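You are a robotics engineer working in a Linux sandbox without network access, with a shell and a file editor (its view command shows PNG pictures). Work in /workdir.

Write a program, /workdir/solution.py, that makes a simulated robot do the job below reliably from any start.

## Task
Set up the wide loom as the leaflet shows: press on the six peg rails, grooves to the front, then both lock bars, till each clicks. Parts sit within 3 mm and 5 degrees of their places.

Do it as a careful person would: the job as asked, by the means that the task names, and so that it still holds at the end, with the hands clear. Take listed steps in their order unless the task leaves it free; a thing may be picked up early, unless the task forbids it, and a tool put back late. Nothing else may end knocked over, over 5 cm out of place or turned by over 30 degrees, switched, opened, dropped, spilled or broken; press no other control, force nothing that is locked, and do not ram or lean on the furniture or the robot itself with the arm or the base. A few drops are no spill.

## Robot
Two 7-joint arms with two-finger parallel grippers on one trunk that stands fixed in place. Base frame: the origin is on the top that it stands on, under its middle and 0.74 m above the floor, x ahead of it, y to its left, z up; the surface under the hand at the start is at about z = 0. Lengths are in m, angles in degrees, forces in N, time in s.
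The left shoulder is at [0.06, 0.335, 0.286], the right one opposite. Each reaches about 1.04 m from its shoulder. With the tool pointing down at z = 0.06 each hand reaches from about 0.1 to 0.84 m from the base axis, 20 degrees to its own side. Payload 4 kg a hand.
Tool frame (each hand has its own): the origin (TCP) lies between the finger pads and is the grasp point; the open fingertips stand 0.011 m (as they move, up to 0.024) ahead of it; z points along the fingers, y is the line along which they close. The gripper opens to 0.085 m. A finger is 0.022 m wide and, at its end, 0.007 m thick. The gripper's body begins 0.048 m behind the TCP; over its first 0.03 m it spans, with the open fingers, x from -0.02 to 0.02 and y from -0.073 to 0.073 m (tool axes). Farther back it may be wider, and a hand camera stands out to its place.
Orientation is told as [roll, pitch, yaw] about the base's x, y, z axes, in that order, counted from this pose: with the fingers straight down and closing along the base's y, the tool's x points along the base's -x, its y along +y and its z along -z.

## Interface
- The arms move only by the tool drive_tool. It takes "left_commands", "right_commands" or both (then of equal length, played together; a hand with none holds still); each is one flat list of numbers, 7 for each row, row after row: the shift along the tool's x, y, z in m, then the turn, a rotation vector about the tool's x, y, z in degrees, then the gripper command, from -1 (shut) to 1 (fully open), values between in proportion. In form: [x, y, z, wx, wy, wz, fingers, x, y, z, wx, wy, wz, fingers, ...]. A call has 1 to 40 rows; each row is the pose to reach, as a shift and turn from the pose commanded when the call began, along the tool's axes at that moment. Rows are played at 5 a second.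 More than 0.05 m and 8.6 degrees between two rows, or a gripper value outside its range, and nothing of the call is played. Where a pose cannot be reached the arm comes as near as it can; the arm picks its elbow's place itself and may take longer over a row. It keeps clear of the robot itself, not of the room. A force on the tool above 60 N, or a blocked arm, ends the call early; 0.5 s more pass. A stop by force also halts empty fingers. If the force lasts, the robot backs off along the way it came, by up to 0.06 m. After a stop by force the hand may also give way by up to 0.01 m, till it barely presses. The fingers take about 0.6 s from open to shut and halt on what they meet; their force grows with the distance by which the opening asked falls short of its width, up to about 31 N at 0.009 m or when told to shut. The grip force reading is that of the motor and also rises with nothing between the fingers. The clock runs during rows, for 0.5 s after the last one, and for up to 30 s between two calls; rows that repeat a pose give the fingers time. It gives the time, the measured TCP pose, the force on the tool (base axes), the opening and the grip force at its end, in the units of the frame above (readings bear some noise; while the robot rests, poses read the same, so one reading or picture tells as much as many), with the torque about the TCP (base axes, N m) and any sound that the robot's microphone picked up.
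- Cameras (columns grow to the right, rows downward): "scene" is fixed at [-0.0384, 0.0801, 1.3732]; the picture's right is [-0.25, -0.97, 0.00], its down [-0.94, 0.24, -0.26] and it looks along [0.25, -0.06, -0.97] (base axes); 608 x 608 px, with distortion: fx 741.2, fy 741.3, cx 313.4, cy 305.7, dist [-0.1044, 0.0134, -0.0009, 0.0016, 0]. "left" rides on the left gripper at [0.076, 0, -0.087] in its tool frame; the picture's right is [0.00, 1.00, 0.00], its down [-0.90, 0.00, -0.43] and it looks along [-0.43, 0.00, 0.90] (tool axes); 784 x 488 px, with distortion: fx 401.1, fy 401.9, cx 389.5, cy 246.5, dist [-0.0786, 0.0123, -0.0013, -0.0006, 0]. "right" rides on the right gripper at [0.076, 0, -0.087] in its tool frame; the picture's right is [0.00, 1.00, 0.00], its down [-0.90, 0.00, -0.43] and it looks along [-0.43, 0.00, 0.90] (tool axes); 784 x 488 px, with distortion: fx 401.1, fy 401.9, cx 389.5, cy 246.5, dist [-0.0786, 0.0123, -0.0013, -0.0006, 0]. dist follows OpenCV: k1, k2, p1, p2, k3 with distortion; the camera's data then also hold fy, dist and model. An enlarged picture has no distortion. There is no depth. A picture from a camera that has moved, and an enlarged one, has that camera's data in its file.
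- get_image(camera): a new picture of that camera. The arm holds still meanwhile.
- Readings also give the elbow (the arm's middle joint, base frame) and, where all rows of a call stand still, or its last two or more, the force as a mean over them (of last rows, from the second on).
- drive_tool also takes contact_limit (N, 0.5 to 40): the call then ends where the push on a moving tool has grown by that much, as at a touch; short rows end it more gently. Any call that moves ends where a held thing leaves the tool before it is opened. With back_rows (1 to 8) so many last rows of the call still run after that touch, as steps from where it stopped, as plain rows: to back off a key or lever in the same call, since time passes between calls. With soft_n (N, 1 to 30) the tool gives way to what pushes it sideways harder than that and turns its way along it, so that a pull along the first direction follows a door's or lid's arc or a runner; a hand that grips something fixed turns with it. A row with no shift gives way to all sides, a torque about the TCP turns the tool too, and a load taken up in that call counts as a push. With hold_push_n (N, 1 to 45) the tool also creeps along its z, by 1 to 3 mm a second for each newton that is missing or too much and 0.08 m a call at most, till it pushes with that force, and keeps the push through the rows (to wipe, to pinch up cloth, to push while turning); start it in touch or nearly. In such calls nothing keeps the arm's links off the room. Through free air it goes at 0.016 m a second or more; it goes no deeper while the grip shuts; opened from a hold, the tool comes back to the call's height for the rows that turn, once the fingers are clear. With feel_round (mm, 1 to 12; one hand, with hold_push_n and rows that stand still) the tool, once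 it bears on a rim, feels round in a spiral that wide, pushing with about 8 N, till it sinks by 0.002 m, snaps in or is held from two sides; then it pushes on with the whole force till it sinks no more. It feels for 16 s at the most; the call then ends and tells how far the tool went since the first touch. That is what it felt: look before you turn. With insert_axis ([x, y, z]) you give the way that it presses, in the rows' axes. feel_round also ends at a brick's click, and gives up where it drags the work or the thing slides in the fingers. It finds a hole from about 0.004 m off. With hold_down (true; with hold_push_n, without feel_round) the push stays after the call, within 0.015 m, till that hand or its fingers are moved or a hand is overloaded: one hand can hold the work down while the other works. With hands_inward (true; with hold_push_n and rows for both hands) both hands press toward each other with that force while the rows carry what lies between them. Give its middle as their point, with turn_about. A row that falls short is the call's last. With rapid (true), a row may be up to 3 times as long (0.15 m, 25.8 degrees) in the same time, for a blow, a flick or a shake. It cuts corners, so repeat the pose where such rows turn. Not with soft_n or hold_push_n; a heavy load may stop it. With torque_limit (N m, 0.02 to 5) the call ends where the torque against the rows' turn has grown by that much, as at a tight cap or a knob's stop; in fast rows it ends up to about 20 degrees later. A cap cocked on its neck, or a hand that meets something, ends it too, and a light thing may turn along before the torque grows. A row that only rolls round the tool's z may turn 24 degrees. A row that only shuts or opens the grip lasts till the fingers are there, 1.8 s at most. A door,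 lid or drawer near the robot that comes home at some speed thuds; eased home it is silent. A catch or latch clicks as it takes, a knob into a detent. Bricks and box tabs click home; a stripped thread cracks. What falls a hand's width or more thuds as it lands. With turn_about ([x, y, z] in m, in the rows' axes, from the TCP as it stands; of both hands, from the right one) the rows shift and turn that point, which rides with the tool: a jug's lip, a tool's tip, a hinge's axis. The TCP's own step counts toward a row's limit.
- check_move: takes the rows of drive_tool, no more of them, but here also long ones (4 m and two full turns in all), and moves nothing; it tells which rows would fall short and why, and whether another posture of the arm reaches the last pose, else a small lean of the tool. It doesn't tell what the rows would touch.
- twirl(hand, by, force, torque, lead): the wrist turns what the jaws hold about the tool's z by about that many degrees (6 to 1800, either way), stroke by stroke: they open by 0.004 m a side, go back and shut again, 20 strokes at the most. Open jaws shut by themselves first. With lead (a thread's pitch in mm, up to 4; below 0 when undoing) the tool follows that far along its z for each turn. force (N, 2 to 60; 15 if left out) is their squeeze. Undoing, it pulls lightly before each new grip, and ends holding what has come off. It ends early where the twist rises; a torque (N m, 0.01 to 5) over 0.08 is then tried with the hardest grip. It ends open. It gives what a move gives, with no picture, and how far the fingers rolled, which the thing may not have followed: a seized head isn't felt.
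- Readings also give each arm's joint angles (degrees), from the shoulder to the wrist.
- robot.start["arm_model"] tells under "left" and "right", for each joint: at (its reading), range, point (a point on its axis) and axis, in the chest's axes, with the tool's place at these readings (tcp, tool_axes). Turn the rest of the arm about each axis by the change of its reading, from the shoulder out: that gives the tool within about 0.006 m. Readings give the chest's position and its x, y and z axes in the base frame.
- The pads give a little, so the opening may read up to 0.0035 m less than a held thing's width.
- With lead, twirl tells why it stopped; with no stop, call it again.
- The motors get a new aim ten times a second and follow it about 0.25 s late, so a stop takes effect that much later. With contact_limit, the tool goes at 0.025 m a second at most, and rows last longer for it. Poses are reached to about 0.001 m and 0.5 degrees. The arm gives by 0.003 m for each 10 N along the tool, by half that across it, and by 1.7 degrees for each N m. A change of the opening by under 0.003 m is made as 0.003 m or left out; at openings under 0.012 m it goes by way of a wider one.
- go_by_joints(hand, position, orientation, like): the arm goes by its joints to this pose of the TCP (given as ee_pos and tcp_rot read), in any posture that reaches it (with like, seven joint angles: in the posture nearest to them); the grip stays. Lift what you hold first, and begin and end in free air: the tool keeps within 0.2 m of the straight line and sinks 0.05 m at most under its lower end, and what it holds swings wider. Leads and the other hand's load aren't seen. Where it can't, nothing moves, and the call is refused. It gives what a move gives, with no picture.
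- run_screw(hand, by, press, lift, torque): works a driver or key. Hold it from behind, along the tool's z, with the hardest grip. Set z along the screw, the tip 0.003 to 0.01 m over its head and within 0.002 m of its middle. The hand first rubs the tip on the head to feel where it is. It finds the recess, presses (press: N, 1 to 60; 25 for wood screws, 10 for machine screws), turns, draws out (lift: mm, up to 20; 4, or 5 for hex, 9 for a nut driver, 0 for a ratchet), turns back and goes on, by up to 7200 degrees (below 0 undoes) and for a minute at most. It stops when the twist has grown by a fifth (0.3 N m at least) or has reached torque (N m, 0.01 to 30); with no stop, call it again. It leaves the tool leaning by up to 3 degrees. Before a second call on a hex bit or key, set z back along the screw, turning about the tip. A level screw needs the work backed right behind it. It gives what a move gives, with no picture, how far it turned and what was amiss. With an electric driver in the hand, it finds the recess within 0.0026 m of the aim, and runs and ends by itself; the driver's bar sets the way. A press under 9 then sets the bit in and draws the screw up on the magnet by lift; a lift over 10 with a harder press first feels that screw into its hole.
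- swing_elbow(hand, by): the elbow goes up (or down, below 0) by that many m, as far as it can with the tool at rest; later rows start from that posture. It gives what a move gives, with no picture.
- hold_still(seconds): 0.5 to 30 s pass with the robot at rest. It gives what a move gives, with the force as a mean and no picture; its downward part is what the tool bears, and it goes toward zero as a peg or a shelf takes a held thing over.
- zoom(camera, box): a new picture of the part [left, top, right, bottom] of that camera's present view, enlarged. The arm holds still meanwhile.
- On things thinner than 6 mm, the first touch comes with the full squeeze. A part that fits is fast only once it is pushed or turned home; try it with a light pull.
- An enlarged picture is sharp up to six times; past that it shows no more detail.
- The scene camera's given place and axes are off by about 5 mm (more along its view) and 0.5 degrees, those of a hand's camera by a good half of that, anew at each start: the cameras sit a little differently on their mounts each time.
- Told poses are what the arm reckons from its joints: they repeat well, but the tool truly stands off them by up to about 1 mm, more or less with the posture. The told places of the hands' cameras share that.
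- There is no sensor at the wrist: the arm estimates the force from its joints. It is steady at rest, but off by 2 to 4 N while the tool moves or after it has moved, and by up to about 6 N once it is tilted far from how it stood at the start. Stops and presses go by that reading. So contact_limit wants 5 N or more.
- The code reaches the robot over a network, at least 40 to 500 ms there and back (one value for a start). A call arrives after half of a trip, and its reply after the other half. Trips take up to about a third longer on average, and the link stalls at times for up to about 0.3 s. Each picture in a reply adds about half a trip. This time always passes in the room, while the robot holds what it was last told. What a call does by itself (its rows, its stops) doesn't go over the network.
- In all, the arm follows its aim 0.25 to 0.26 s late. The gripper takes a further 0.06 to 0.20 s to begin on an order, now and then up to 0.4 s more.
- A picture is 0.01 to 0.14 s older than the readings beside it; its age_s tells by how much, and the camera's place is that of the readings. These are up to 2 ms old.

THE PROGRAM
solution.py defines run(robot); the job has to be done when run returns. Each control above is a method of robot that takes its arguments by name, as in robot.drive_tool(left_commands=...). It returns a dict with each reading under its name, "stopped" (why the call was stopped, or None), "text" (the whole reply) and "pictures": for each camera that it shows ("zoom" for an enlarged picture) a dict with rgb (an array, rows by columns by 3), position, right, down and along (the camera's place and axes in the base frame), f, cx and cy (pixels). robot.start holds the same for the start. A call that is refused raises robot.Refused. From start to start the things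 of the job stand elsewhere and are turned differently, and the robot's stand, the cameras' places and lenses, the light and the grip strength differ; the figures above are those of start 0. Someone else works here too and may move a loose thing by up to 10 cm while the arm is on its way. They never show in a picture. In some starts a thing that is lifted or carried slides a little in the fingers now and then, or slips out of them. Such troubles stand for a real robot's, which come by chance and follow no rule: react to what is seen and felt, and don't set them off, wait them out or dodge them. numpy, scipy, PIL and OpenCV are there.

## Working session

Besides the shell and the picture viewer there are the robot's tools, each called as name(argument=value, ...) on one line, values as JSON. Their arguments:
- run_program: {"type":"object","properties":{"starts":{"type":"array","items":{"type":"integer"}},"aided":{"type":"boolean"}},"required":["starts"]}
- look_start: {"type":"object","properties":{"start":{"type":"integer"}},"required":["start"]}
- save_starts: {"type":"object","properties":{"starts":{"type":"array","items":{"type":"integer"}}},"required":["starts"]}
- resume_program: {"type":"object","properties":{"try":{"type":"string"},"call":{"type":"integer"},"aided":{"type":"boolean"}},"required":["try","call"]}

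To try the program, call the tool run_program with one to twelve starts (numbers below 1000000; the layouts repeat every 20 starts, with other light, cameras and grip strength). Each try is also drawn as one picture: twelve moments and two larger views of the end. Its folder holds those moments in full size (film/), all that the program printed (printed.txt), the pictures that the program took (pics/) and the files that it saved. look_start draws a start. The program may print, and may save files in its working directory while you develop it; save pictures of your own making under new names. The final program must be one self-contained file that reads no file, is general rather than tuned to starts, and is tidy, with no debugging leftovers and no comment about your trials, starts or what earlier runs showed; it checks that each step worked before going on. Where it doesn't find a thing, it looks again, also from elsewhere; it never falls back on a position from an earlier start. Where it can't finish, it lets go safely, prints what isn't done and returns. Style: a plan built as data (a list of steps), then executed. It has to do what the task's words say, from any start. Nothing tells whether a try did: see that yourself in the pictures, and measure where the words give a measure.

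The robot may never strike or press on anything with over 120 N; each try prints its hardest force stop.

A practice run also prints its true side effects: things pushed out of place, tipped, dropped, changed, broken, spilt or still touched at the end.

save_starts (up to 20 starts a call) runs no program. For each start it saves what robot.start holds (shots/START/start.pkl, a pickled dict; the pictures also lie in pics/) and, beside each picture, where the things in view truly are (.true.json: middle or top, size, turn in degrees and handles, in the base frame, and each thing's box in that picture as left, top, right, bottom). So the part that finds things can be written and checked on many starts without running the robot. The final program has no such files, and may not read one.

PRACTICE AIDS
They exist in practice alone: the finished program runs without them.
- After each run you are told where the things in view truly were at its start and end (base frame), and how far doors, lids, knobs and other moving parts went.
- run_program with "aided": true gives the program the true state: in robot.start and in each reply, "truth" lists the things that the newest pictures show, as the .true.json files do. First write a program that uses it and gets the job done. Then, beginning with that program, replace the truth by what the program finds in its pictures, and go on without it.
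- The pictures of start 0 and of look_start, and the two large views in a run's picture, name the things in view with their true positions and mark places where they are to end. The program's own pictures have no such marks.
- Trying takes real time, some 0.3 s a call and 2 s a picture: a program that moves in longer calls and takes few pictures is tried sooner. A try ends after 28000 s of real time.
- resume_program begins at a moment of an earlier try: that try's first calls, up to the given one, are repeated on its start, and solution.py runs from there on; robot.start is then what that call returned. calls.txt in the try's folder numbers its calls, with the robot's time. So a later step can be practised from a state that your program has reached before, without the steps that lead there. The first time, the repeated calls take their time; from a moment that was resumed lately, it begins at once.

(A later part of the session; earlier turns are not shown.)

```bash
cd /workdir && cat src/d_arm.py src/e_plan.py
```

```text
# ---------------------------------------------------------------- the arms

MIN_STRETCH, MAX_STRETCH = 0.255, 0.715     # shoulder to wrist
ELBOW_SWING = -20.0                         # third joint: elbow up and a little outward
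FULL_OPENING = 0.085
STIFFNESS = 2600.0                          # N/m along the tool
HAND_CAMERA = block((60, 100), (-25, 25), (-110, -70))
HAND_BULK = np.vstack([HAND_CAMERA, block((-20, 20), (-73, 0, 73), (-48, -78)),
                       column(0, 0, [(42, -80), (48, -160), (52, -310)])])


def hand_points(opening):
    """Points on the skin of the gripper, in the tool frame."""
    tip, inner = fingertip_reach(opening) / MM, opening / 2 / MM
    fingers = [block(np.linspace(-11, 11, 5), (side * inner, side * (inner + thickness)), (tip - back,))
               for side in (-1, 1) for back, thickness in ((0, 7.5), (6, 8), (12, 9.5), (20, 13), (30, 17), (42, 24))]
    return np.vstack(fingers + [HAND_BULK])


class Trouble(Exception):
    """Something did not work out; the hand is to let go, look and try again."""


@dataclass
class Room:
    """The bounds to keep: the leaflet that leans back behind the parts, and the wall on the right."""
    front: float = 0.45
    right: float = -0.48

    def past_front(self, points):
        return (points[:, 0] - self.front - 0.5 * points[:, 2]).max()

    def holds(self, points):
        return self.past_front(points) < 0.01 and points[:, 1].min() > self.right


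class Chain:
    """Kinematics of one arm, with its elbow kept up."""

    def __init__(self, model, chest):
        self.zero = np.array(model["at"], float)
        self.limits = np.array(model["range"], float)
        self.points = apply(chest, model["point"])
        axes = np.array(model["axis"], float) @ chest[:3, :3].T
        self.axes = axes / np.linalg.norm(axes, axis=1)[:, None]
        self.tool = chest @ rigid(Rotation.from_matrix(np.array(model["tool_axes"]).T).as_matrix(), model["tcp"])
        self.shoulder = np.r_[self.points[0, :2], self.points[1, 2]]
        self.wrist = apply(inverse(self.tool), self.points[5])
        self.roll_sense = np.sign(self.axes[6] @ -self.tool[:3, 2])

    def forward(self, angles):
        """Tool pose, joint points and joint axes at some joint angles."""
        turns = Rotation.from_rotvec(self.axes * np.radians(angles - self.zero)[:, None]).as_matrix()
        rotation, offset, points, axes = np.eye(3), np.zeros(3), [], []
        for point, axis, about in zip(self.points, self.axes, turns):
            points.append(rotation @ point + offset)
            axes.append(rotation @ axis)
            rotation = rotation @ about
            offset = points[-1] - rotation @ point
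        return rigid(rotation, offset) @ self.tool, np.array(points), np.array(axes)

    def reach(self, pose):
        """The way from the shoulder to the wrist."""
        return apply(pose, self.wrist) - self.shoulder

    def solve(self, pose):
        """Joint angles for a tool pose, or None where it is not well within reach."""
        reach = self.reach(pose)
        if not MIN_STRETCH < np.linalg.norm(reach) < MAX_STRETCH:
            return None
        angles = np.array([heading(reach) * np.sign(self.axes[0, 2]), 30, ELBOW_SWING, 105, 10, 50, 0])
        angles[6] = -self.roll_sense * heading((inverse(self.forward(angles)[0]) @ pose)[:3, 0])
        free = [0, 1, 3, 4, 5, 6]
        for _ in range(25):
            tool, points, axes = self.forward(angles)
            error = np.r_[pose[:3, 3] - tool[:3, 3], to_twist(pose @ inverse(tool))[3:]]
            if np.abs(error).max() < 0.002:
                angles = wrap(angles)
                inside = (angles > self.limits[:, 0] + 2) & (angles < self.limits[:, 1] - 2)
                return angles if inside.all() and angles[5] > 10 else None
            slopes = np.c_[np.cross(axes, tool[:3, 3] - points), axes][free].T
            step = np.degrees(np.linalg.solve(slopes.T @ slopes + 1e-4 * np.eye(6), slopes.T @ error))
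            angles[free] += step * min(1.0, 25 / np.abs(step).max())
        return None


class Arm:
    """One arm with its gripper and hand camera."""

    def __init__(self, robot, name, room):
        self.robot, self.name, self.room = robot, name, room
        self.side = 1 if name == "left" else -1
        start = robot.start
        chest = rigid(np.array(start["chest axes"], float).T, start["chest position"])
        self.chain = Chain(start["arm_model"][name], chest)
        self.gains = white_balance(start["pictures"][name]["rgb"])
        self.mount_error = np.eye(4)
        self.asked_opening = FULL_OPENING
        self.load = None    # the part in the fingers, posed in the tool frame
        self.parked = False
        self.read(start)

    def read(self, reply):
        rotation = Rotation.from_euler("xyz", reply[f"{self.name}_tcp_rot"], degrees=True).as_matrix()
        self.pose = rigid(rotation, reply[f"{self.name}_ee_pos"]) @ FINGERS_DOWN
        self.angles = np.array(reply[f"{self.name}_joint angles"], float)
        self.force = np.array(reply[f"{self.name}_ft_force"], float)
        self.opening = reply[f"{self.name}_gripper_width"]
        return reply

    def look(self):
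        picture = self.robot.get_image(camera=self.name)["pictures"][self.name]
        return View(picture, self.gains, self.mount_error).without_fingers(self.pose, self.opening)

    def strain(self, pose):
        """How awkward a tool pose is; infinite where the arm cannot or must not go."""
        angles = self.chain.solve(pose) if self.room.holds(apply(pose, HAND_BULK)) else None
        if angles is None:
            return np.inf
        stretch = np.linalg.norm(self.chain.reach(pose))
        return (3 * (angles[6] / 170) ** 6 + 40 * max(0.275 - stretch, 0) + 10 * max(stretch - 0.6, 0)
                + 0.05 * max(22 - angles[5], 0) + 0.05 * max(angles[5] - 100, 0))

    def play(self, poses, opening=None, **options):
        """Drive through closely spaced tool poses in one call."""
        if opening is not None:
            self.asked_opening = opening
        fingers = float(np.clip(2 * self.asked_opening / FULL_OPENING - 1, -1, 1))
        rows = []
        for pose in poses:
            twist = to_twist(inverse(self.pose) @ pose)
            rows += [*map(float, twist[:3]), *map(float, np.degrees(twist[3:])), fingers]
        self.parked = False
        try:
            return self.read(self.robot.drive_tool(**{f"{self.name}_commands": rows}, **options))
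        except self.robot.Refused as refusal:
            raise Trouble(f"a move of the {self.name} arm was refused: {refusal}")

    def grip(self, opening):
        return self.play([self.pose] * 3, opening)

    def nudge(self, rise, opening=None):
        """Shift the aim up or down a little, whether or not the tool can follow."""
        return self.play([shift(z=rise * share) @ self.pose for share in (0.5, 1, 1)], opening)

    def line(self, goal, step, swing):
        """Poses on the straight way to a goal, bent round the shoulder and away from the leaflet."""
        start = self.pose
        rest = to_twist(inverse(turn("z", swing) @ start) @ goal)[3:]
        travel = goal[:3, 3] - start[:3, 3]
        turning = abs(swing) + np.degrees(np.linalg.norm(rest))
        count = int(np.ceil(max(1, np.linalg.norm(travel) / step + turning / 30, turning / 7.5)))
        bulk = HAND_BULK
        if self.load is not None:
            bulk = np.vstack([bulk, apply(self.load.pose, self.load.kind.hulls[0])])
        closest = min(MIN_STRETCH, *(np.linalg.norm(self.chain.reach(p)) for p in (start, goal)))
        allowed = max(0, *(self.room.past_front(apply(p, bulk)) for p in (start, goal)))
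        poses = []
        for share in np.arange(1, count + 1) / count:
            pose = turn("z", share * swing) @ start @ from_twist(np.r_[0, 0, 0, share * rest])
            pose[:3, 3] = start[:3, 3] + share * travel
            pose[0, 3] -= max(self.room.past_front(apply(pose, bulk)) - allowed, 0)
            reach = self.chain.reach(pose)
            needed = np.sqrt(max(closest ** 2 - reach[2] ** 2, 0))
            pose[:2, 3] += reach[:2] * max(needed / np.linalg.norm(reach[:2]) - 1, 0)
            poses.append(pose)
        return poses

    def move(self, goal, opening=None, step=0.035, **options):
        """Go to a pose, turning the way that the wrist allows; raise Trouble if the arm does not get there."""
        swing = wrap(heading(goal[:3, 1]) - heading(self.pose[:3, 1]))
        angles = self.chain.solve(goal) if abs(swing) > 20 else None
        if angles is not None:
            by_joints = (self.chain.roll_sense * (angles[6] - self.angles[6])
                         + wrap(heading(self.chain.reach(goal)) - heading(self.chain.reach(self.pose))))
            swing += 360 * round((by_joints - swing) / 360)
        poses = self.line(goal, step, swing)
        for chunk in np.array_split(poses, np.ceil(len(poses) / 22)):
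            reply = self.play([*chunk, chunk[-1]], opening, **options)
            off = to_twist(inverse(self.pose) @ chunk[-1])
            if reply["stopped"] or np.linalg.norm(off[:3]) > 0.006 or np.linalg.norm(off[3:]) > 0.05:
                raise Trouble(f"the {self.name} arm did not get through ({reply['stopped'] or 'it fell short'})")

    def rise_to(self, height, step=0.025):
        if self.pose[2, 3] < height - 0.003:
            self.move(shift(z=height - self.pose[2, 3]) @ self.pose, step=step)

    def lower(self, goal):
        """Go down to a pose, stopping at a touch; returns the height that is left."""
        self.play(self.line(goal, 0.005, wrap(heading(goal[:3, 1]) - heading(self.pose[:3, 1])))[:39] + [goal],
                  contact_limit=9)
        return self.pose[2, 3] - goal[2, 3]

    def straighten(self, tolerance):
        """Bring the elbow back up, with the tool staying where it is."""
        angles = self.chain.solve(self.pose)
        if angles is not None and abs(self.angles[2] - ELBOW_SWING) > tolerance:
            orientation = Rotation.from_matrix((self.pose @ FINGERS_DOWN)[:3, :3]).as_euler("xyz", degrees=True)
            try:
                self.read(self.robot.go_by_joints(hand=self.name, position=self.pose[:3, 3].tolist(),
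                                                  orientation=orientation.tolist(), like=angles.tolist()))
            except self.robot.Refused:
                print(f"the {self.name} arm keeps its posture")


# ---------------------------------------------------------------- choosing grips

LEANS = (0, 7, -7, 14, -14, 20, -20)
STAND_UP_SWING = 60     # past the tipping point, so that the part drops onto its foot
CARRY_HEIGHT = 0.068    # of a carried part's underside


@dataclass
class Grip:
    """The tool's pose in a part's frame, the width that is squeezed and the opening to come in with."""
    pose: np.ndarray
    width: float
    opening: float
    cost: float = 0.0


@dataclass
class Transfer:
    """Which arm takes a part how, and the pose that the part is to get."""
    arm: Arm
    grip: Grip
    goal: np.ndarray
    cost: float


def pinch(frame, floor, width, place, lean):
    """A grip across a frame's x from above, with its camera to the frame's -y and its tips at a height."""
    lowest_corner = 0.011 * abs(np.sin(np.radians(lean)))
    return (frame @ shift(0, -place, floor + lowest_corner) @ turn("x", -lean)
            @ pointing_down((0, 0, fingertip_reach(width)), 90))


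def upright_grips(kind):
    """Grips across an upright part, off its middle so that the camera sees its near end."""
    for flip, lean, (rank, place), margin in itertools.product(
            (np.eye(4), END_FOR_END), LEANS, enumerate(kind.grip_places), (0.012, 0.006)):
        pose = pinch(np.eye(4), kind.grip_floor, kind.grip_width, place, lean)
        ahead, _, depth = apply(inverse(pose), [0, -kind.length / 2, 0.005])
        out_of_sight = max(ahead - 0.076 - 0.125 * depth, 0)
        yield Grip(flip @ pose, kind.grip_width, kind.grip_width + margin,
                   0.06 * abs(lean) + 1.0 * rank + (margin < 0.01) + 300 * out_of_sight)


def lengthwise_grips(kind, pose):
    """Grips on the pegs or handle of a part that lies on its side, with the camera on their side."""
    up = np.sign(pose[2, 0])
    axes = np.c_[[0, 0, 1], [0, up, 0], [-up, 0, 0]]
    for rank, (middle, width) in enumerate(kind.side_grips):
        height = fingertip_reach(width) + 0.0013 - kind.width / 2
        foot = kind.hulls[0][:, 2].max()
        yield Grip(rigid(axes, (up * height, middle, foot + 0.0128)), width, width + 0.004, 0.3 * (rank // 2))


def rough_grips(kind, pose):
    """Grips across a part on whichever of its sides is uppermost."""
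    up = pose[2, :3]
    roll = 90 * round(np.degrees(np.arctan2(up[0], up[2])) / 90)
    if abs(roll) == 90:
        frame, width, floor = shift(z=kind.height / 2) @ turn("y", roll), kind.height, 0.0015 - kind.width / 2
        places = (0.0, 0.02, 0.04) if kind.has_front else (0.0,)
    else:
        frame, width, floor = turn("y", roll), kind.width, 0.0015 if roll == 0 else -0.012
        places = (0.0, 0.02, 0.04, 0.06)
    for flip, lean, place, margin in itertools.product((np.eye(4), END_FOR_END), LEANS, places, (0.014, 0.006)):
        yield Grip(pinch(frame @ flip, floor, width, place, lean), width, width + margin,
                   0.06 * abs(lean) + 40 * place + (margin < 0.01))


def clearance(points, obstacles):
    """Least distance from some points to the table and to boxes given as (pose, corners); below 0 inside."""
    least = points[:, 2].min()
    for pose, corners in obstacles:
        local = apply(inverse(pose), points)
        outside = np.maximum(corners.min(0) - local, local - corners.max(0))
        least = min(least, (np.linalg.norm(np.maximum(outside, 0), axis=1) + np.minimum(outside.max(1), 0)).min())
    return least


def part_points(kind):
    """Points all over a part's boxes, in its own frame."""
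    return np.vstack([block(*(np.linspace(low, high, n) / MM for low, high, n in zip(h.min(0), h.max(0), (2, 30, 2))))
                      for h in kind.hulls])


def best_transfer(arms, pose, grips, goals, obstacles):
    """The cheapest way to take a part from a pose to one of some (pose, cost) goals; None if there is none."""
    best = None

    def crowding(tool, opening):
        skin = apply(tool, hand_points(opening))
        gap = min(clearance(skin + rise * UP, obstacles) for rise in (0, 0.008, 0.016, 0.03))
        return np.inf if gap < -0.003 else 3000 * max(0.0008 - gap, 0)

    for grip in sorted(grips, key=lambda g: g.cost):
        if best is not None and grip.cost >= best.cost:
            break
        start = pose @ grip.pose
        at_start = grip.cost + crowding(start, grip.opening)
        for arm in arms if np.isfinite(at_start) else ():
            taking = at_start + arm.strain(start) + 0.2 * arm.parked + 0.5 * np.linalg.norm(arm.chain.reach(start))
            for goal, cost in sorted(goals, key=lambda g: g[1]):
                if taking + cost >= (np.inf if best is None else best.cost):
                    break
                end = goal @ grip.pose
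                total = taking + cost + arm.strain(end)
                if np.isfinite(total):
                    total += crowding(end, grip.width + 0.005)
                if total < (np.inf if best is None else best.cost):
                    best = Transfer(arm, grip, goal, total)
    return best
```

```bash
cd /workdir && cat src/f_job.py; cat build.sh dev/log.py dev/show.sh
```

```text
# ---------------------------------------------------------------- the job

NARROW = 0.024          # opening that leaves the hand camera a free view to both sides
GROOVE_PROOF = 25.0     # evidence needed for a rail's direction
PRESS_STEP, MOST_PRESS = 0.003, 38.0
TRIES = 10


class Job:
    """What is known of the plate and the parts, and the steps that work on them."""

    def __init__(self, robot):
        self.robot = robot
        self.room = Room()
        self.arms = [Arm(robot, name, self.room) for name in ("right", "left")]
        self.scene_gains = white_balance(robot.start["pictures"]["scene"]["rgb"])
        self.plate = None
        self.loose = []
        self.seated = []
        self.spots = []     # level places on the boards where rails lay
        self.lost_at = None

    # ---- what is where

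    def loom_shape(self):
        return PLATE + [solid for seat in self.seated for solid in moved(KINDS[seat.colour].shape, seat.pose)]

    def obstacles(self, but=None):
        boxes = [(self.plate, hull) for hull in PLATE_HULLS]
        boxes += [(self.plate @ seat.pose, hull) for seat in self.seated for hull in KINDS[seat.colour].hulls]
        return boxes + [(part.pose, hull) for part in self.loose if part is not but for hull in part.kind.hulls]

    def bodies(self, but=None, colours=KINDS):
        """Convex pieces of the seated and the loose parts."""
        placed = [(seat.colour, self.plate @ seat.pose) for seat in self.seated if seat is not but]
        placed += [(part.colour, part.pose) for part in self.loose if part is not but]
        return [piece for colour, pose in placed if colour in colours for piece in pieces(KINDS[colour].shape, pose)]

    def missing(self, colour):
        """How many parts of a colour are neither seated nor known to lie somewhere."""
        return (sum(seat.colour == colour and seat not in self.seated for seat in SEATS)
                - sum(part.colour == colour for part in self.loose))

    def scene(self):
        return View(self.robot.get_image(camera="scene")["pictures"]["scene"], self.scene_gains)

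    # ---- moving the hands about

    def park(self, arm):
        if arm.parked:
            return
        place = (0.15, 0.62) if arm.side > 0 else (0.33, max(self.room.right + 0.13, -0.50))
        azimuth = heading(np.array(place) - arm.chain.shoulder[:2])
        arm.rise_to(0.13)
        arm.move(pointing_down((*place, 0.27), azimuth + 180), NARROW)
        arm.straighten(20)
        arm.parked = True

    def use(self, arm):
        """Get the other arm out of the way and this one above everything."""
        for other in self.arms:
            if other is not arm:
                self.park(other)
        arm.rise_to(0.085)
        if arm.load is None and abs(arm.angles[2] - ELBOW_SWING) > 45:
            arm.rise_to(0.14)
            arm.straighten(45)

    def look_at(self, point, height, yaws=range(0, 360, 30), aside=0.0, arms=None):
        """A view from a hand whose camera has a point in the free upper part of its picture."""
        options = []
        for arm, yaw, extra in itertools.product(arms or self.arms, yaws, (0, 0.04, 0.08, 0.14)):
            pose = pointing_down((*point[:2], height + extra), yaw) @ shift(x=0.36 * (height + extra + 0.07) - 0.076)
            pose = shift(*turn("z", yaws[0])[:3, 1] * aside) @ pose
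            turning = abs(wrap(yaw - heading(-arm.pose[:3, 0])))
            options.append((30 * extra + 0.3 * arm.parked + 0.003 * turning
                            + 2 * np.linalg.norm(arm.chain.reach(pose)), arm, pose))
        best = (np.inf, None, None)
        for cost, arm, pose in sorted(options, key=lambda option: option[0]):
            if cost < best[0]:
                best = min(best, (cost + arm.strain(pose), arm, pose), key=lambda option: option[0])
        _, arm, pose = best
        if arm is None:
            return None
        self.use(arm)
        arm.move(pose, NARROW if arm.load is None else None)
        return arm.look()

    # ---- finding the plate and the parts

    def see_plate(self, view):
        """Update the plate's pose from a view; tells whether it was found."""
        shape = self.loom_shape()
        result = None
        if self.plate is not None:
            flat = levelled(self.plate)
            flat[2, 3] = PLATE_TOP
            result = fit(shape, [view], flat, spread([5, 5, 1], [0.25, 0.25, 2]))
        if result is None or not result.holds(0.7, 150):
            others = [r for r in (result, find_plate(view, shape)) if r is not None and r.holds(0.6, 150)]
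            result = min(others, key=lambda r: r.misfit, default=None)
        log('plate', result)
        if result is not None:
            self.plate = result.pose
        return result is not None

    def seek_plate(self, arms=None):
        """Look for the plate where it was, where the scene camera shows mint, and then all over."""
        def places():
            if self.plate is not None:
                yield self.plate[:2, 3]
            patch = mint_patch(self.scene())
            if patch is not None:
                yield patch.mean(0)
            yield from ((0.30, y) for y in (0.1, -0.1, 0.3))

        for place, height in ((p, h) for p in places() for h in (0.20, 0.28)):
            view = self.look_at(place, height, arms=arms)
            if view is None:
                continue
            for arm in arms or ():
                if arm.load is not None:
                    view = view.without(pieces(arm.load.kind.shape, arm.pose @ arm.load.pose), 6)
            if self.see_plate(view):
                return view
        raise Trouble("the plate is nowhere to be seen")

    def take_stock(self, view):
        """Strike off loose parts that are gone from a view, and add those that are new in it."""
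        for part in list(self.loose):
            result = fit(part.kind.shape, [view.without(self.bodies(part))], part.pose,
                         spread([3, 3, 2], [1, 4, 2]), (6, 3, 2))
            if result.points > 100 and not result.holds(0.55):
                self.loose.remove(part)
        for colour, kind in KINDS.items():
            arrows = pieces([solid for solid in PLATE if solid.colour == colour], self.plate)
            for strip in strips(view, colour, self.bodies(colours=[colour]) + arrows):
                result = identify(view.without(self.bodies()), colour, strip)
                if result is None:
                    continue
                taken = [part.pose for part in self.loose if part.colour == colour]
                taken += [self.plate @ seat.pose for seat in self.seated if seat.colour == colour]
                if all(np.abs(to_twist(inverse(levelled(p)) @ result.pose)[:3] / [0.008, 0.03, 0.008]).max() > 1
                       for p in taken):
                    self.loose.append(Part(colour, settle(kind, [view], result.pose)))

    def search(self, colour, near=None):
        """Look round until every loose part of a colour is accounted for."""
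        def places():
            if near is not None:
                yield near, 0.20, range(0, 360, 30)
            for arm in self.arms:
                self.park(arm)
            hints = [strip for strip in strips(self.scene(), colour, self.bodies())
                     if strip[0][0] < self.room.front + 0.03 and strip[2] > 0.06]
            for middle, angle, _ in sorted(hints, key=lambda s: abs(s[2] - KINDS[colour].length))[:3]:
                yield middle, 0.16, (angle + 90, angle - 90)
            for yaws in ((180, 150, 210), (90, -90)):
                for aside in (0.0, -0.2, 0.2, -0.36, 0.36):
                    yield (0.30, self.plate[1, 3] + aside), 0.24, yaws

        for place, height, yaws in places():
            view = self.look_at(place, height, yaws)
            if view is not None:
                self.see_plate(view)
                self.take_stock(view)
            if self.missing(colour) <= 0:
                return

    def examine(self, part):
        """Measure a part from both sides and, for a rail, tell which way its grooves face."""
        kind, views, evidence, misses = part.kind, [], 0.0, 0
        axis = heading(part.pose[:3, 1])
        for aside, yaws in ((0.11, (axis, axis + 180)), (-0.11, (axis, axis + 180)),
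                            (0.04, (axis + 90,)), (0.04, (axis - 90,)), (0.0, (axis + 45, axis - 135))):
            view = self.look_at(part.pose[:3, 3], 0.12, yaws, aside * (len(yaws) > 1))
            if view is None:
                continue
            clear = view.without(self.bodies(part))
            result = fit(kind.shape, [clear], part.pose, spread([4, 4, 3], [1.5, 8, 2]))
            log('examining', result, inverse(part.pose) @ result.pose)
            if result.holds(0.6):
                views.append(clear)
                evidence += groove_evidence(kind, clear, result.pose) if kind.has_front else 0.0
            elif result.points > 80:
                misses += 1
                if misses > 1 or result.match < 0.35:
                    self.loose.remove(part)
                    self.see_plate(view)
                    self.take_stock(view)
                    self.lost_at = part.pose[:3, 3]
                    raise Trouble(f"a {part.colour} part is no longer where it was")
            if len(views) >= 2 and (abs(evidence) > GROOVE_PROOF or not kind.has_front):
                break
        if not views:
            raise Trouble(f"no hand can get a view of a {part.colour} part")
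        pose = part.pose @ END_FOR_END if evidence < 0 else part.pose
        pose = fit(kind.shape, views[-2:], pose, ANYHOW, (6, 4, 3, 2)).pose
        part.pose = settle(kind, views[-2:], pose)
        log('examined', part.colour, len(views), round(evidence), pose, part.pose)

    # ---- taking and putting down

    def see_load(self, arm):
        """Measure how the part sits in the fingers; returns the view with that part left out."""
        kind = arm.load.kind
        view = arm.look()
        held = arm.pose @ arm.load.pose
        clear = [view.without(self.bodies(colours=[arm.load.colour]))]
        result = fit(kind.shape, clear, held, spread([1.5, 6, 2], [3, 1, 1]), (30, 12, 5, 3, 2))
        if not result.holds(0.75):
            tries = [fit(kind.shape, clear, held @ turn("x", pitch), spread([2, 8, 4], [5, 3, 2]), (40, 20, 10, 5, 3, 2))
                     for pitch in (0, -10, 10, -22, 22)]
            best = min(tries, key=lambda r: r.misfit if r.points > 80 else np.inf)
            result = best if best.match > result.match + 0.1 else result
        log('load', result, inverse(held) @ result.pose)
        if not result.holds(0.55):
            raise Trouble(f"the {arm.load.colour} part is not in the fingers as it was taken")
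        arm.load.pose = inverse(arm.pose) @ result.pose
        return view.without(pieces(kind.shape, result.pose), 3)

    def pick(self, part, transfer):
        """Look once more from close by, grip the part and lift it."""
        arm, grip = transfer.arm, transfer.grip
        self.use(arm)
        above = shift(z=0.05) @ part.pose @ grip.pose
        arm.move(shift(z=max(0.09 - above[2, 3], 0)) @ above, grip.opening)
        result = fit(part.kind.shape, [arm.look().without(self.bodies(part))], part.pose, ON_LEVEL)
        log('pick', arm.name, result, inverse(part.pose) @ result.pose, grip.pose, grip.cost, transfer.cost)
        if not result.holds(0.55) or np.linalg.norm(result.pose[:3, 3] - part.pose[:3, 3]) > 0.006:
            raise Trouble(f"a {part.colour} part has moved from under the hand")
        part.pose = result.pose
        goal = part.pose @ grip.pose
        arm.move(shift(z=0.022) @ goal, step=0.015)
        if arm.lower(goal) > 0.003:
            raise Trouble("the fingers met something on the way down")
        arm.grip(0)
        log('grip', arm.opening, arm.pose[:3, 3] - goal[:3, 3], arm.force)
        if not grip.width - 0.0045 < arm.opening < grip.width + 0.003:
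            raise Trouble(f"the fingers did not close on the {part.colour} part as planned")
        self.loose.remove(part)
        arm.load = Part(part.colour, inverse(grip.pose))
        lowest = min(apply(part.pose, hull)[:, 2].min() for hull in part.kind.hulls)
        arm.rise_to(arm.pose[2, 3] + max(CARRY_HEIGHT - lowest, 0.04), step=0.015)

    def release(self, arm, margin):
        """Open a little and draw the fingers out along themselves."""
        pose = arm.pose @ arm.load.pose
        arm.load = None
        arm.grip(arm.opening + margin)
        arm.move(arm.pose @ shift(z=-0.045), step=0.012)
        arm.rise_to(0.09)
        return pose

    def put_down(self, arm, goal, margin=0.010):
        """Carry the held part to a free place and leave it there."""
        colour, tool = arm.load.colour, goal @ inverse(arm.load.pose)
        arm.move(shift(z=0.055) @ tool)
        arm.move(shift(z=0.015) @ tool, step=0.015)
        arm.lower(shift(z=0.0007) @ tool)
        pose = self.release(arm, margin)
        self.search(colour, pose[:3, 3])

    def free_spots(self, part, roll):
        """(pose, cost) of the places where a part fits, resting with a roll about its length."""
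        kind, spots = part.kind, [(spot, 1.0) for spot in self.spots]
        lowest = min(apply(part.pose, hull)[:, 2].min() for hull in kind.hulls)
        if abs(part.pose[2, 1]) < 1e-3 and abs(lowest - PLATE_TOP) > 0.003:
            middle = apply(part.pose, [0, 0, kind.height / 2])
            spots.append((shift(*middle[:2], lowest) @ rigid(levelled(part.pose)[:3, :3]), 0.0))
        rolled = turn("y", roll) @ shift(z=-kind.height / 2)
        rolled = shift(z=-apply(rolled, np.vstack(kind.hulls))[:, 2].min()) @ rolled
        points, obstacles, goals = part_points(kind), self.obstacles(part), []
        for (spot, cost), flip, across, along in itertools.product(
                spots, (np.eye(4), END_FOR_END), (0, -0.012, 0.012, -0.024, 0.024), (0, -0.02, 0.02)):
            goal = spot @ shift(across, along) @ flip @ rolled
            gap = clearance(apply(shift(z=0.1) @ goal, points), [(shift(z=0.1) @ p, c) for p, c in obstacles])
            if gap > 0.006:
                goals.append((goal, cost + 20 * (abs(across) + abs(along)) + 150 * max(0.022 - gap, 0)))
        return goals

    def stand_up(self, part):
        """Take a part that lies on its side by its pegs or handle and tip it onto its foot."""
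        roll = -np.sign(part.pose[2, 0]) * (90 - STAND_UP_SWING)
        transfer = best_transfer(self.arms, part.pose, lengthwise_grips(part.kind, part.pose),
                                 self.free_spots(part, roll), self.obstacles(part))
        if transfer is None or transfer.cost > 8:
            return False
        print(f"standing up a {part.colour} part")
        self.pick(part, transfer)
        self.put_down(transfer.arm, transfer.goal, 0.005)
        return True

    def shift_part(self, part):
        """Take a part however it lies and put it down flat at another free place."""
        up = part.pose[2, :3]
        side = 90 * round(np.degrees(np.arctan2(up[0], up[2])) / 90)
        roll = -side if abs(side) < 180 else 145
        goals = [(goal, cost) for goal, cost in self.free_spots(part, roll)
                 if np.abs(goal - part.pose).max() > 0.03]
        transfer = best_transfer(self.arms, part.pose, rough_grips(part.kind, part.pose), goals, self.obstacles(part))
        if transfer is None:
            raise Trouble(f"no hand can get hold of a {part.colour} part")
        print(f"moving a {part.colour} part to a better place")
        self.pick(part, transfer)
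        self.put_down(transfer.arm, transfer.goal)

    # ---- pressing on

    def plan_seating(self, part, seat):
        goals = [(self.plate @ seat.pose, 0.0)]
        if not part.kind.has_front:
            goals.append((goals[0][0] @ END_FOR_END, 0.0))
        return best_transfer(self.arms, part.pose, upright_grips(part.kind), goals, self.obstacles(part))

    def choose_part(self, seat):
        """The loose part of the seat's colour that leaves the shortest ways for it and the others."""
        parts = [part for part in self.loose if part.colour == seat.colour]
        if not parts:
            raise Trouble(f"no loose {seat.colour} part is to be seen")
        seats = [seat] + [s for s in SEATS if s.colour == seat.colour and s is not seat and s not in self.seated]
        places = [(self.plate @ s.pose)[:3, 3] for s in seats]

        def way(part, place):
            shoulder = min((arm.chain.shoulder for arm in self.arms), key=lambda s: abs(s[1] - part.pose[1, 3]))
            cramped = max(0.28 - np.linalg.norm((place - shoulder)[:2]), 0)
            return np.sum((part.pose[:3, 3] - place) ** 2) + 2 * cramped

        return min(itertools.permutations(parts),
                   key=lambda order: sum(way(part, place) for part, place in zip(order, places)))[0]

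    def line_up(self, arm, seat):
        """Bring the held part just above its seat, going by pictures that show both it and the plate."""
        kind = arm.load.kind
        for _ in range(8):
            view = self.see_load(arm)
            if not self.see_plate(view):
                self.seek_plate([arm])
                continue
            held, goal = arm.pose @ arm.load.pose, self.plate @ seat.pose
            if not kind.has_front and held[:3, 1] @ goal[:3, 1] < 0:
                goal = goal @ END_FOR_END
            ends = apply(inverse(goal) @ held, [[0, -kind.length / 2, 0], [0, kind.length / 2, 0]])
            off = np.abs(np.r_[ends[:, 0], ends[:, 1].mean()]).max()
            log('line up', round(off * 1e3, 2), inverse(goal) @ held, self.plate)
            if off < 0.001 and ends[:, 2].max() < kind.hover + 0.004:
                return ends[:, 2].mean()
            tool = goal @ inverse(arm.load.pose)
            if not np.isfinite(arm.strain(tool)):
                raise Trouble(f"the {seat.name} is out of reach with this grip")
            if off > 0.008:
                arm.rise_to(arm.pose[2, 3] + CARRY_HEIGHT - held[2, 3])
                arm.move(shift(z=CARRY_HEIGHT - goal[2, 3]) @ tool)
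            else:
                arm.move(shift(z=kind.hover) @ tool, step=0.012, contact_limit=12)
        raise Trouble(f"the {seat.name} could not be lined up")

    def press(self, arm, height):
        """Push straight down, harder step by step, until the part clicks; tells whether it did."""
        rest = arm.force[2]
        replies = [arm.play([shift(z=-height * share) @ arm.pose for share in np.linspace(0, 1, 9)[1:]])]
        sunk = height
        while sunk < height + 0.022 and arm.force[2] - rest < MOST_PRESS and not replies[-1]["stopped"]:
            if any(clicked(reply) for reply in replies[:-1]):
                break
            replies.append(arm.nudge(-PRESS_STEP))
            sunk += PRESS_STEP
            log('press', arm.pose[:3, 3], arm.force, replies[-1].get('heard'))
        arm.nudge(max(arm.force[2] - rest - 2, 0) / STIFFNESS)
        return any(clicked(reply) for reply in replies)

    def let_go(self):
        """After trouble: put down whatever a hand still holds, and lift the hands clear."""
        for arm in self.arms:
            try:
                if arm.load is not None and arm.opening > 0.004:
                    arm.rise_to(0.095)
                    part = Part(arm.load.colour, arm.pose @ arm.load.pose)
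                    up = part.pose[2, :3]
                    roll = -90 * round(np.degrees(np.arctan2(up[0], up[2])) / 90)
                    goals = sorted(self.free_spots(part, roll), key=lambda g: g[1])
                    goal = next((g for g, _ in goals if np.isfinite(arm.strain(g @ inverse(arm.load.pose)))), None)
                    if goal is not None:
                        self.put_down(arm, goal)
                    else:
                        arm.lower(shift(z=-0.08) @ arm.pose)
                        self.release(arm, 0.010)
                elif arm.pose[2, 3] < 0.08:
                    arm.grip(arm.opening + 0.006)
                if arm.load is not None:
                    self.lost_at = arm.pose[:3, 3]
                    arm.load = None
                arm.rise_to(0.10)
            except Trouble as trouble:
                print(f"while letting go: {trouble}")

    # ---- the steps of the plan

    def calibrate(self, name):
        """Find a hand camera's mounting error by viewing the plate from four sides."""
        arm = next(arm for arm in self.arms if arm.name == name)
        self.seek_plate([arm])
        sightings = []
        facing = heading(self.plate[:3, 3] - arm.chain.shoulder) + 180
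        for swing, height, aside in ((-105, 0.16, 0.04), (-35, 0.13, -0.04), (35, 0.17, 0.04), (105, 0.14, -0.04)):
            view = self.look_at(self.plate[:3, 3], height, [facing + swing], aside, [arm])
            result = view and fit(self.loom_shape(), [view], self.plate, spread([10, 10, 8], [1, 1, 2]), (24, 12, 6, 3, 2))
            if result and not result.holds(0.7, 150):
                result = find_plate(view, self.loom_shape())
            if result:
                log('sighting', result)
                sightings.append((view.told, inverse(view.pose) @ result.pose))
        if len(sightings) < 3:
            raise Trouble(f"the {name} camera got too few views of the plate")
        mount_error, plate, disagreement = solve_mount(sightings)
        log('mount', name, mount_error, plate, disagreement * 1e3)
        if disagreement > 0.0025:
            raise Trouble(f"the {name} camera's views of the plate disagree")
        arm.mount_error, self.plate = mount_error, plate

    def survey(self, name):
        """Note the parts on one hand's side of the plate."""
        arm = next(arm for arm in self.arms if arm.name == name)
        for aside in (0.16, 0.36):
            view = self.look_at((0.33, self.plate[1, 3] + arm.side * aside), 0.24, (180, 150, 210), arms=[arm])
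            if view is not None:
                self.take_stock(view)
        for part in self.loose:
            log('stock', part.colour, part.pose)

    def count_parts(self):
        """Make sure that every part is found, and note the room that they mark out."""
        for colour in KINDS:
            if self.missing(colour) > 0:
                self.search(colour)
            if self.missing(colour) > 0:
                raise Trouble(f"a {colour} part is nowhere to be seen")
        places = np.array([part.pose[:3, 3] for part in self.loose])
        self.room.front = max(self.room.front, places[:, 0].max() + 0.03)
        self.room.right = min(self.room.right, places[:, 1].min() - 0.28)
        self.spots = [shift(z=LEVELS[1] - part.pose[2, 3]) @ levelled(part.pose)
                      for part in self.loose if part.kind.has_front]

    def press_on(self, seat):
        """Fetch a part of the seat's colour, setting it right first if need be, and press it home."""
        for _ in range(4):
            if self.missing(seat.colour) > 0:
                self.search(seat.colour, self.lost_at)
            self.lost_at = None
            part = self.choose_part(seat)
            self.examine(part)
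            transfer = self.plan_seating(part, seat) if tilt(part.pose) < 20 else None
            if transfer is not None:
                break
            if not (abs(part.pose[2, 0]) > 0.999 and self.stand_up(part)):
                self.shift_part(part)
        else:
            raise Trouble(f"a {seat.colour} part could not be set upright within reach")
        arm = transfer.arm
        self.pick(part, transfer)
        arm.move(shift(z=CARRY_HEIGHT - transfer.goal[2, 3]) @ transfer.goal @ transfer.grip.pose)
        for _ in range(3):
            height = self.line_up(arm, seat)
            if self.press(arm, height):
                self.seated.append(seat)
                self.release(arm, 0.008)
                print(f"{seat.name}: clicked home")
                return
            arm.move(shift(z=height + 0.003) @ arm.pose, step=0.004)
        raise Trouble(f"the {seat.name} did not click")

    def inspect(self):
        """Measure every part against its place on the plate."""
        view = self.seek_plate()
        for seat in SEATS:
            others = [s for other in SEATS if other is not seat and other.colour == "purple"
                      for s in pieces(KINDS["purple"].shape, self.plate @ other.pose)]
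            place = self.plate @ seat.pose
            result = fit(KINDS[seat.colour].shape, [view.without(others)], place, spread([3, 1, 1], [1, 1, 2]), (6, 3, 2))
            off = to_twist(inverse(place) @ result.pose)
            gap, angle = np.linalg.norm(off[:3]), np.degrees(np.linalg.norm(off[3:]))
            verdict = "in place" if result.holds(0.55, 40) and gap < 0.003 and angle < 5 else "NOT confirmed"
            print(f"{seat.name}: {verdict} ({gap / MM:.1f} mm, {angle:.1f} degrees off)")

    def clear_hands(self):
        for arm in self.arms:
            self.park(arm)


def clicked(reply):
    return any(sound in str(reply.get("heard") or "") for sound in ("snap", "click"))


PLAN = [
    ("calibrate the right camera", Job.calibrate, "right"),
    ("survey the right side", Job.survey, "right"),
    ("calibrate the left camera", Job.calibrate, "left"),
    ("survey the left side", Job.survey, "left"),
    ("count the parts", Job.count_parts),
    *((f"press on the {seat.name}", Job.press_on, seat)
      for colour in ("pink", "blue", "purple") for seat in SEATS if seat.colour == colour),
    ("inspect the loom", Job.inspect),
    ("clear the hands", Job.clear_hands),
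]


def run(robot):
    job = Job(robot)
    for number, (name, action, *arguments) in enumerate(PLAN):
        for _ in range(TRIES):
            try:
                action(job, *arguments)
                break
            except Trouble as trouble:
                print(f"{name}: {trouble}")
                job.let_go()
        else:
            print("Not done: " + "; ".join(step[0] for step in PLAN[number:]))
            return
    print("The loom is set up.")
#!/bin/bash
cd /workdir; cat src/a_geometry.py src/b_vision.py src/c_find.py src/d_arm.py src/e_plan.py src/f_job.py dev/log.py > solution.py; python3 -c "import solution"


import time as _t
def _f(x):
    if isinstance(x, Fit): return f'[m{x.match:.2f} q{x.misfit:.2f} n{x.points}]'
    if isinstance(x, np.ndarray) and x.shape == (4, 4):
        e = Rotation.from_matrix(x[:3, :3]).as_euler('ZXY', degrees=True)
        return '<%.1f %.1f %.1f|y%.1f p%.1f r%.1f>' % (*(x[:3, 3] * 1e3), *e)
    if isinstance(x, np.ndarray): return str(np.round(x, 4).tolist())
    if isinstance(x, float): return '%.4g' % x
    return str(x)
_clock = [0, 0]
def log(*a): print(' ', '%.0f#%d' % tuple(_clock), *map(_f, a))
_read = Arm.read
def _r(self, reply):
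    _clock[0] = reply['clock']
    r = _read(self, reply)
    extra = {k: v for k, v in reply.items() if v and not k.startswith(('left_', 'right_', 'chest', 'clock', 'text', 'pictures', 'truth', 'arm_model')) and "joints allow" not in k and "stops so far" not in k and not k.startswith("stopped in")}
    if extra and extra != {'heard': 'snap'}: log('REPLY', self.name, extra, self.pose[:3, 3], self.angles)
    return r
Arm.read = _r
_run = run
def run(robot):
    class Count:
        Refused = robot.Refused
        start = robot.start
        def __getattr__(self, n):
            def call(**k):
                _clock[1] += 1
                return getattr(robot, n)(**k)
            return call
    _run(Count())
    print('cpu', round(_t.process_time(), 1))
#!/bin/bash
# usage: show.sh run [from] [to]
sed -e "s/, 'stopped in row[^}]*}/}/" -e 's/; the commanded pose[^}]*}/}/' -e 's/; the commanded pose.*)$/)/' /workdir/runs/$1*/printed.txt | cut -c1-${W:-200} | sed -n "${2:-1},${3:-9999}p"
```

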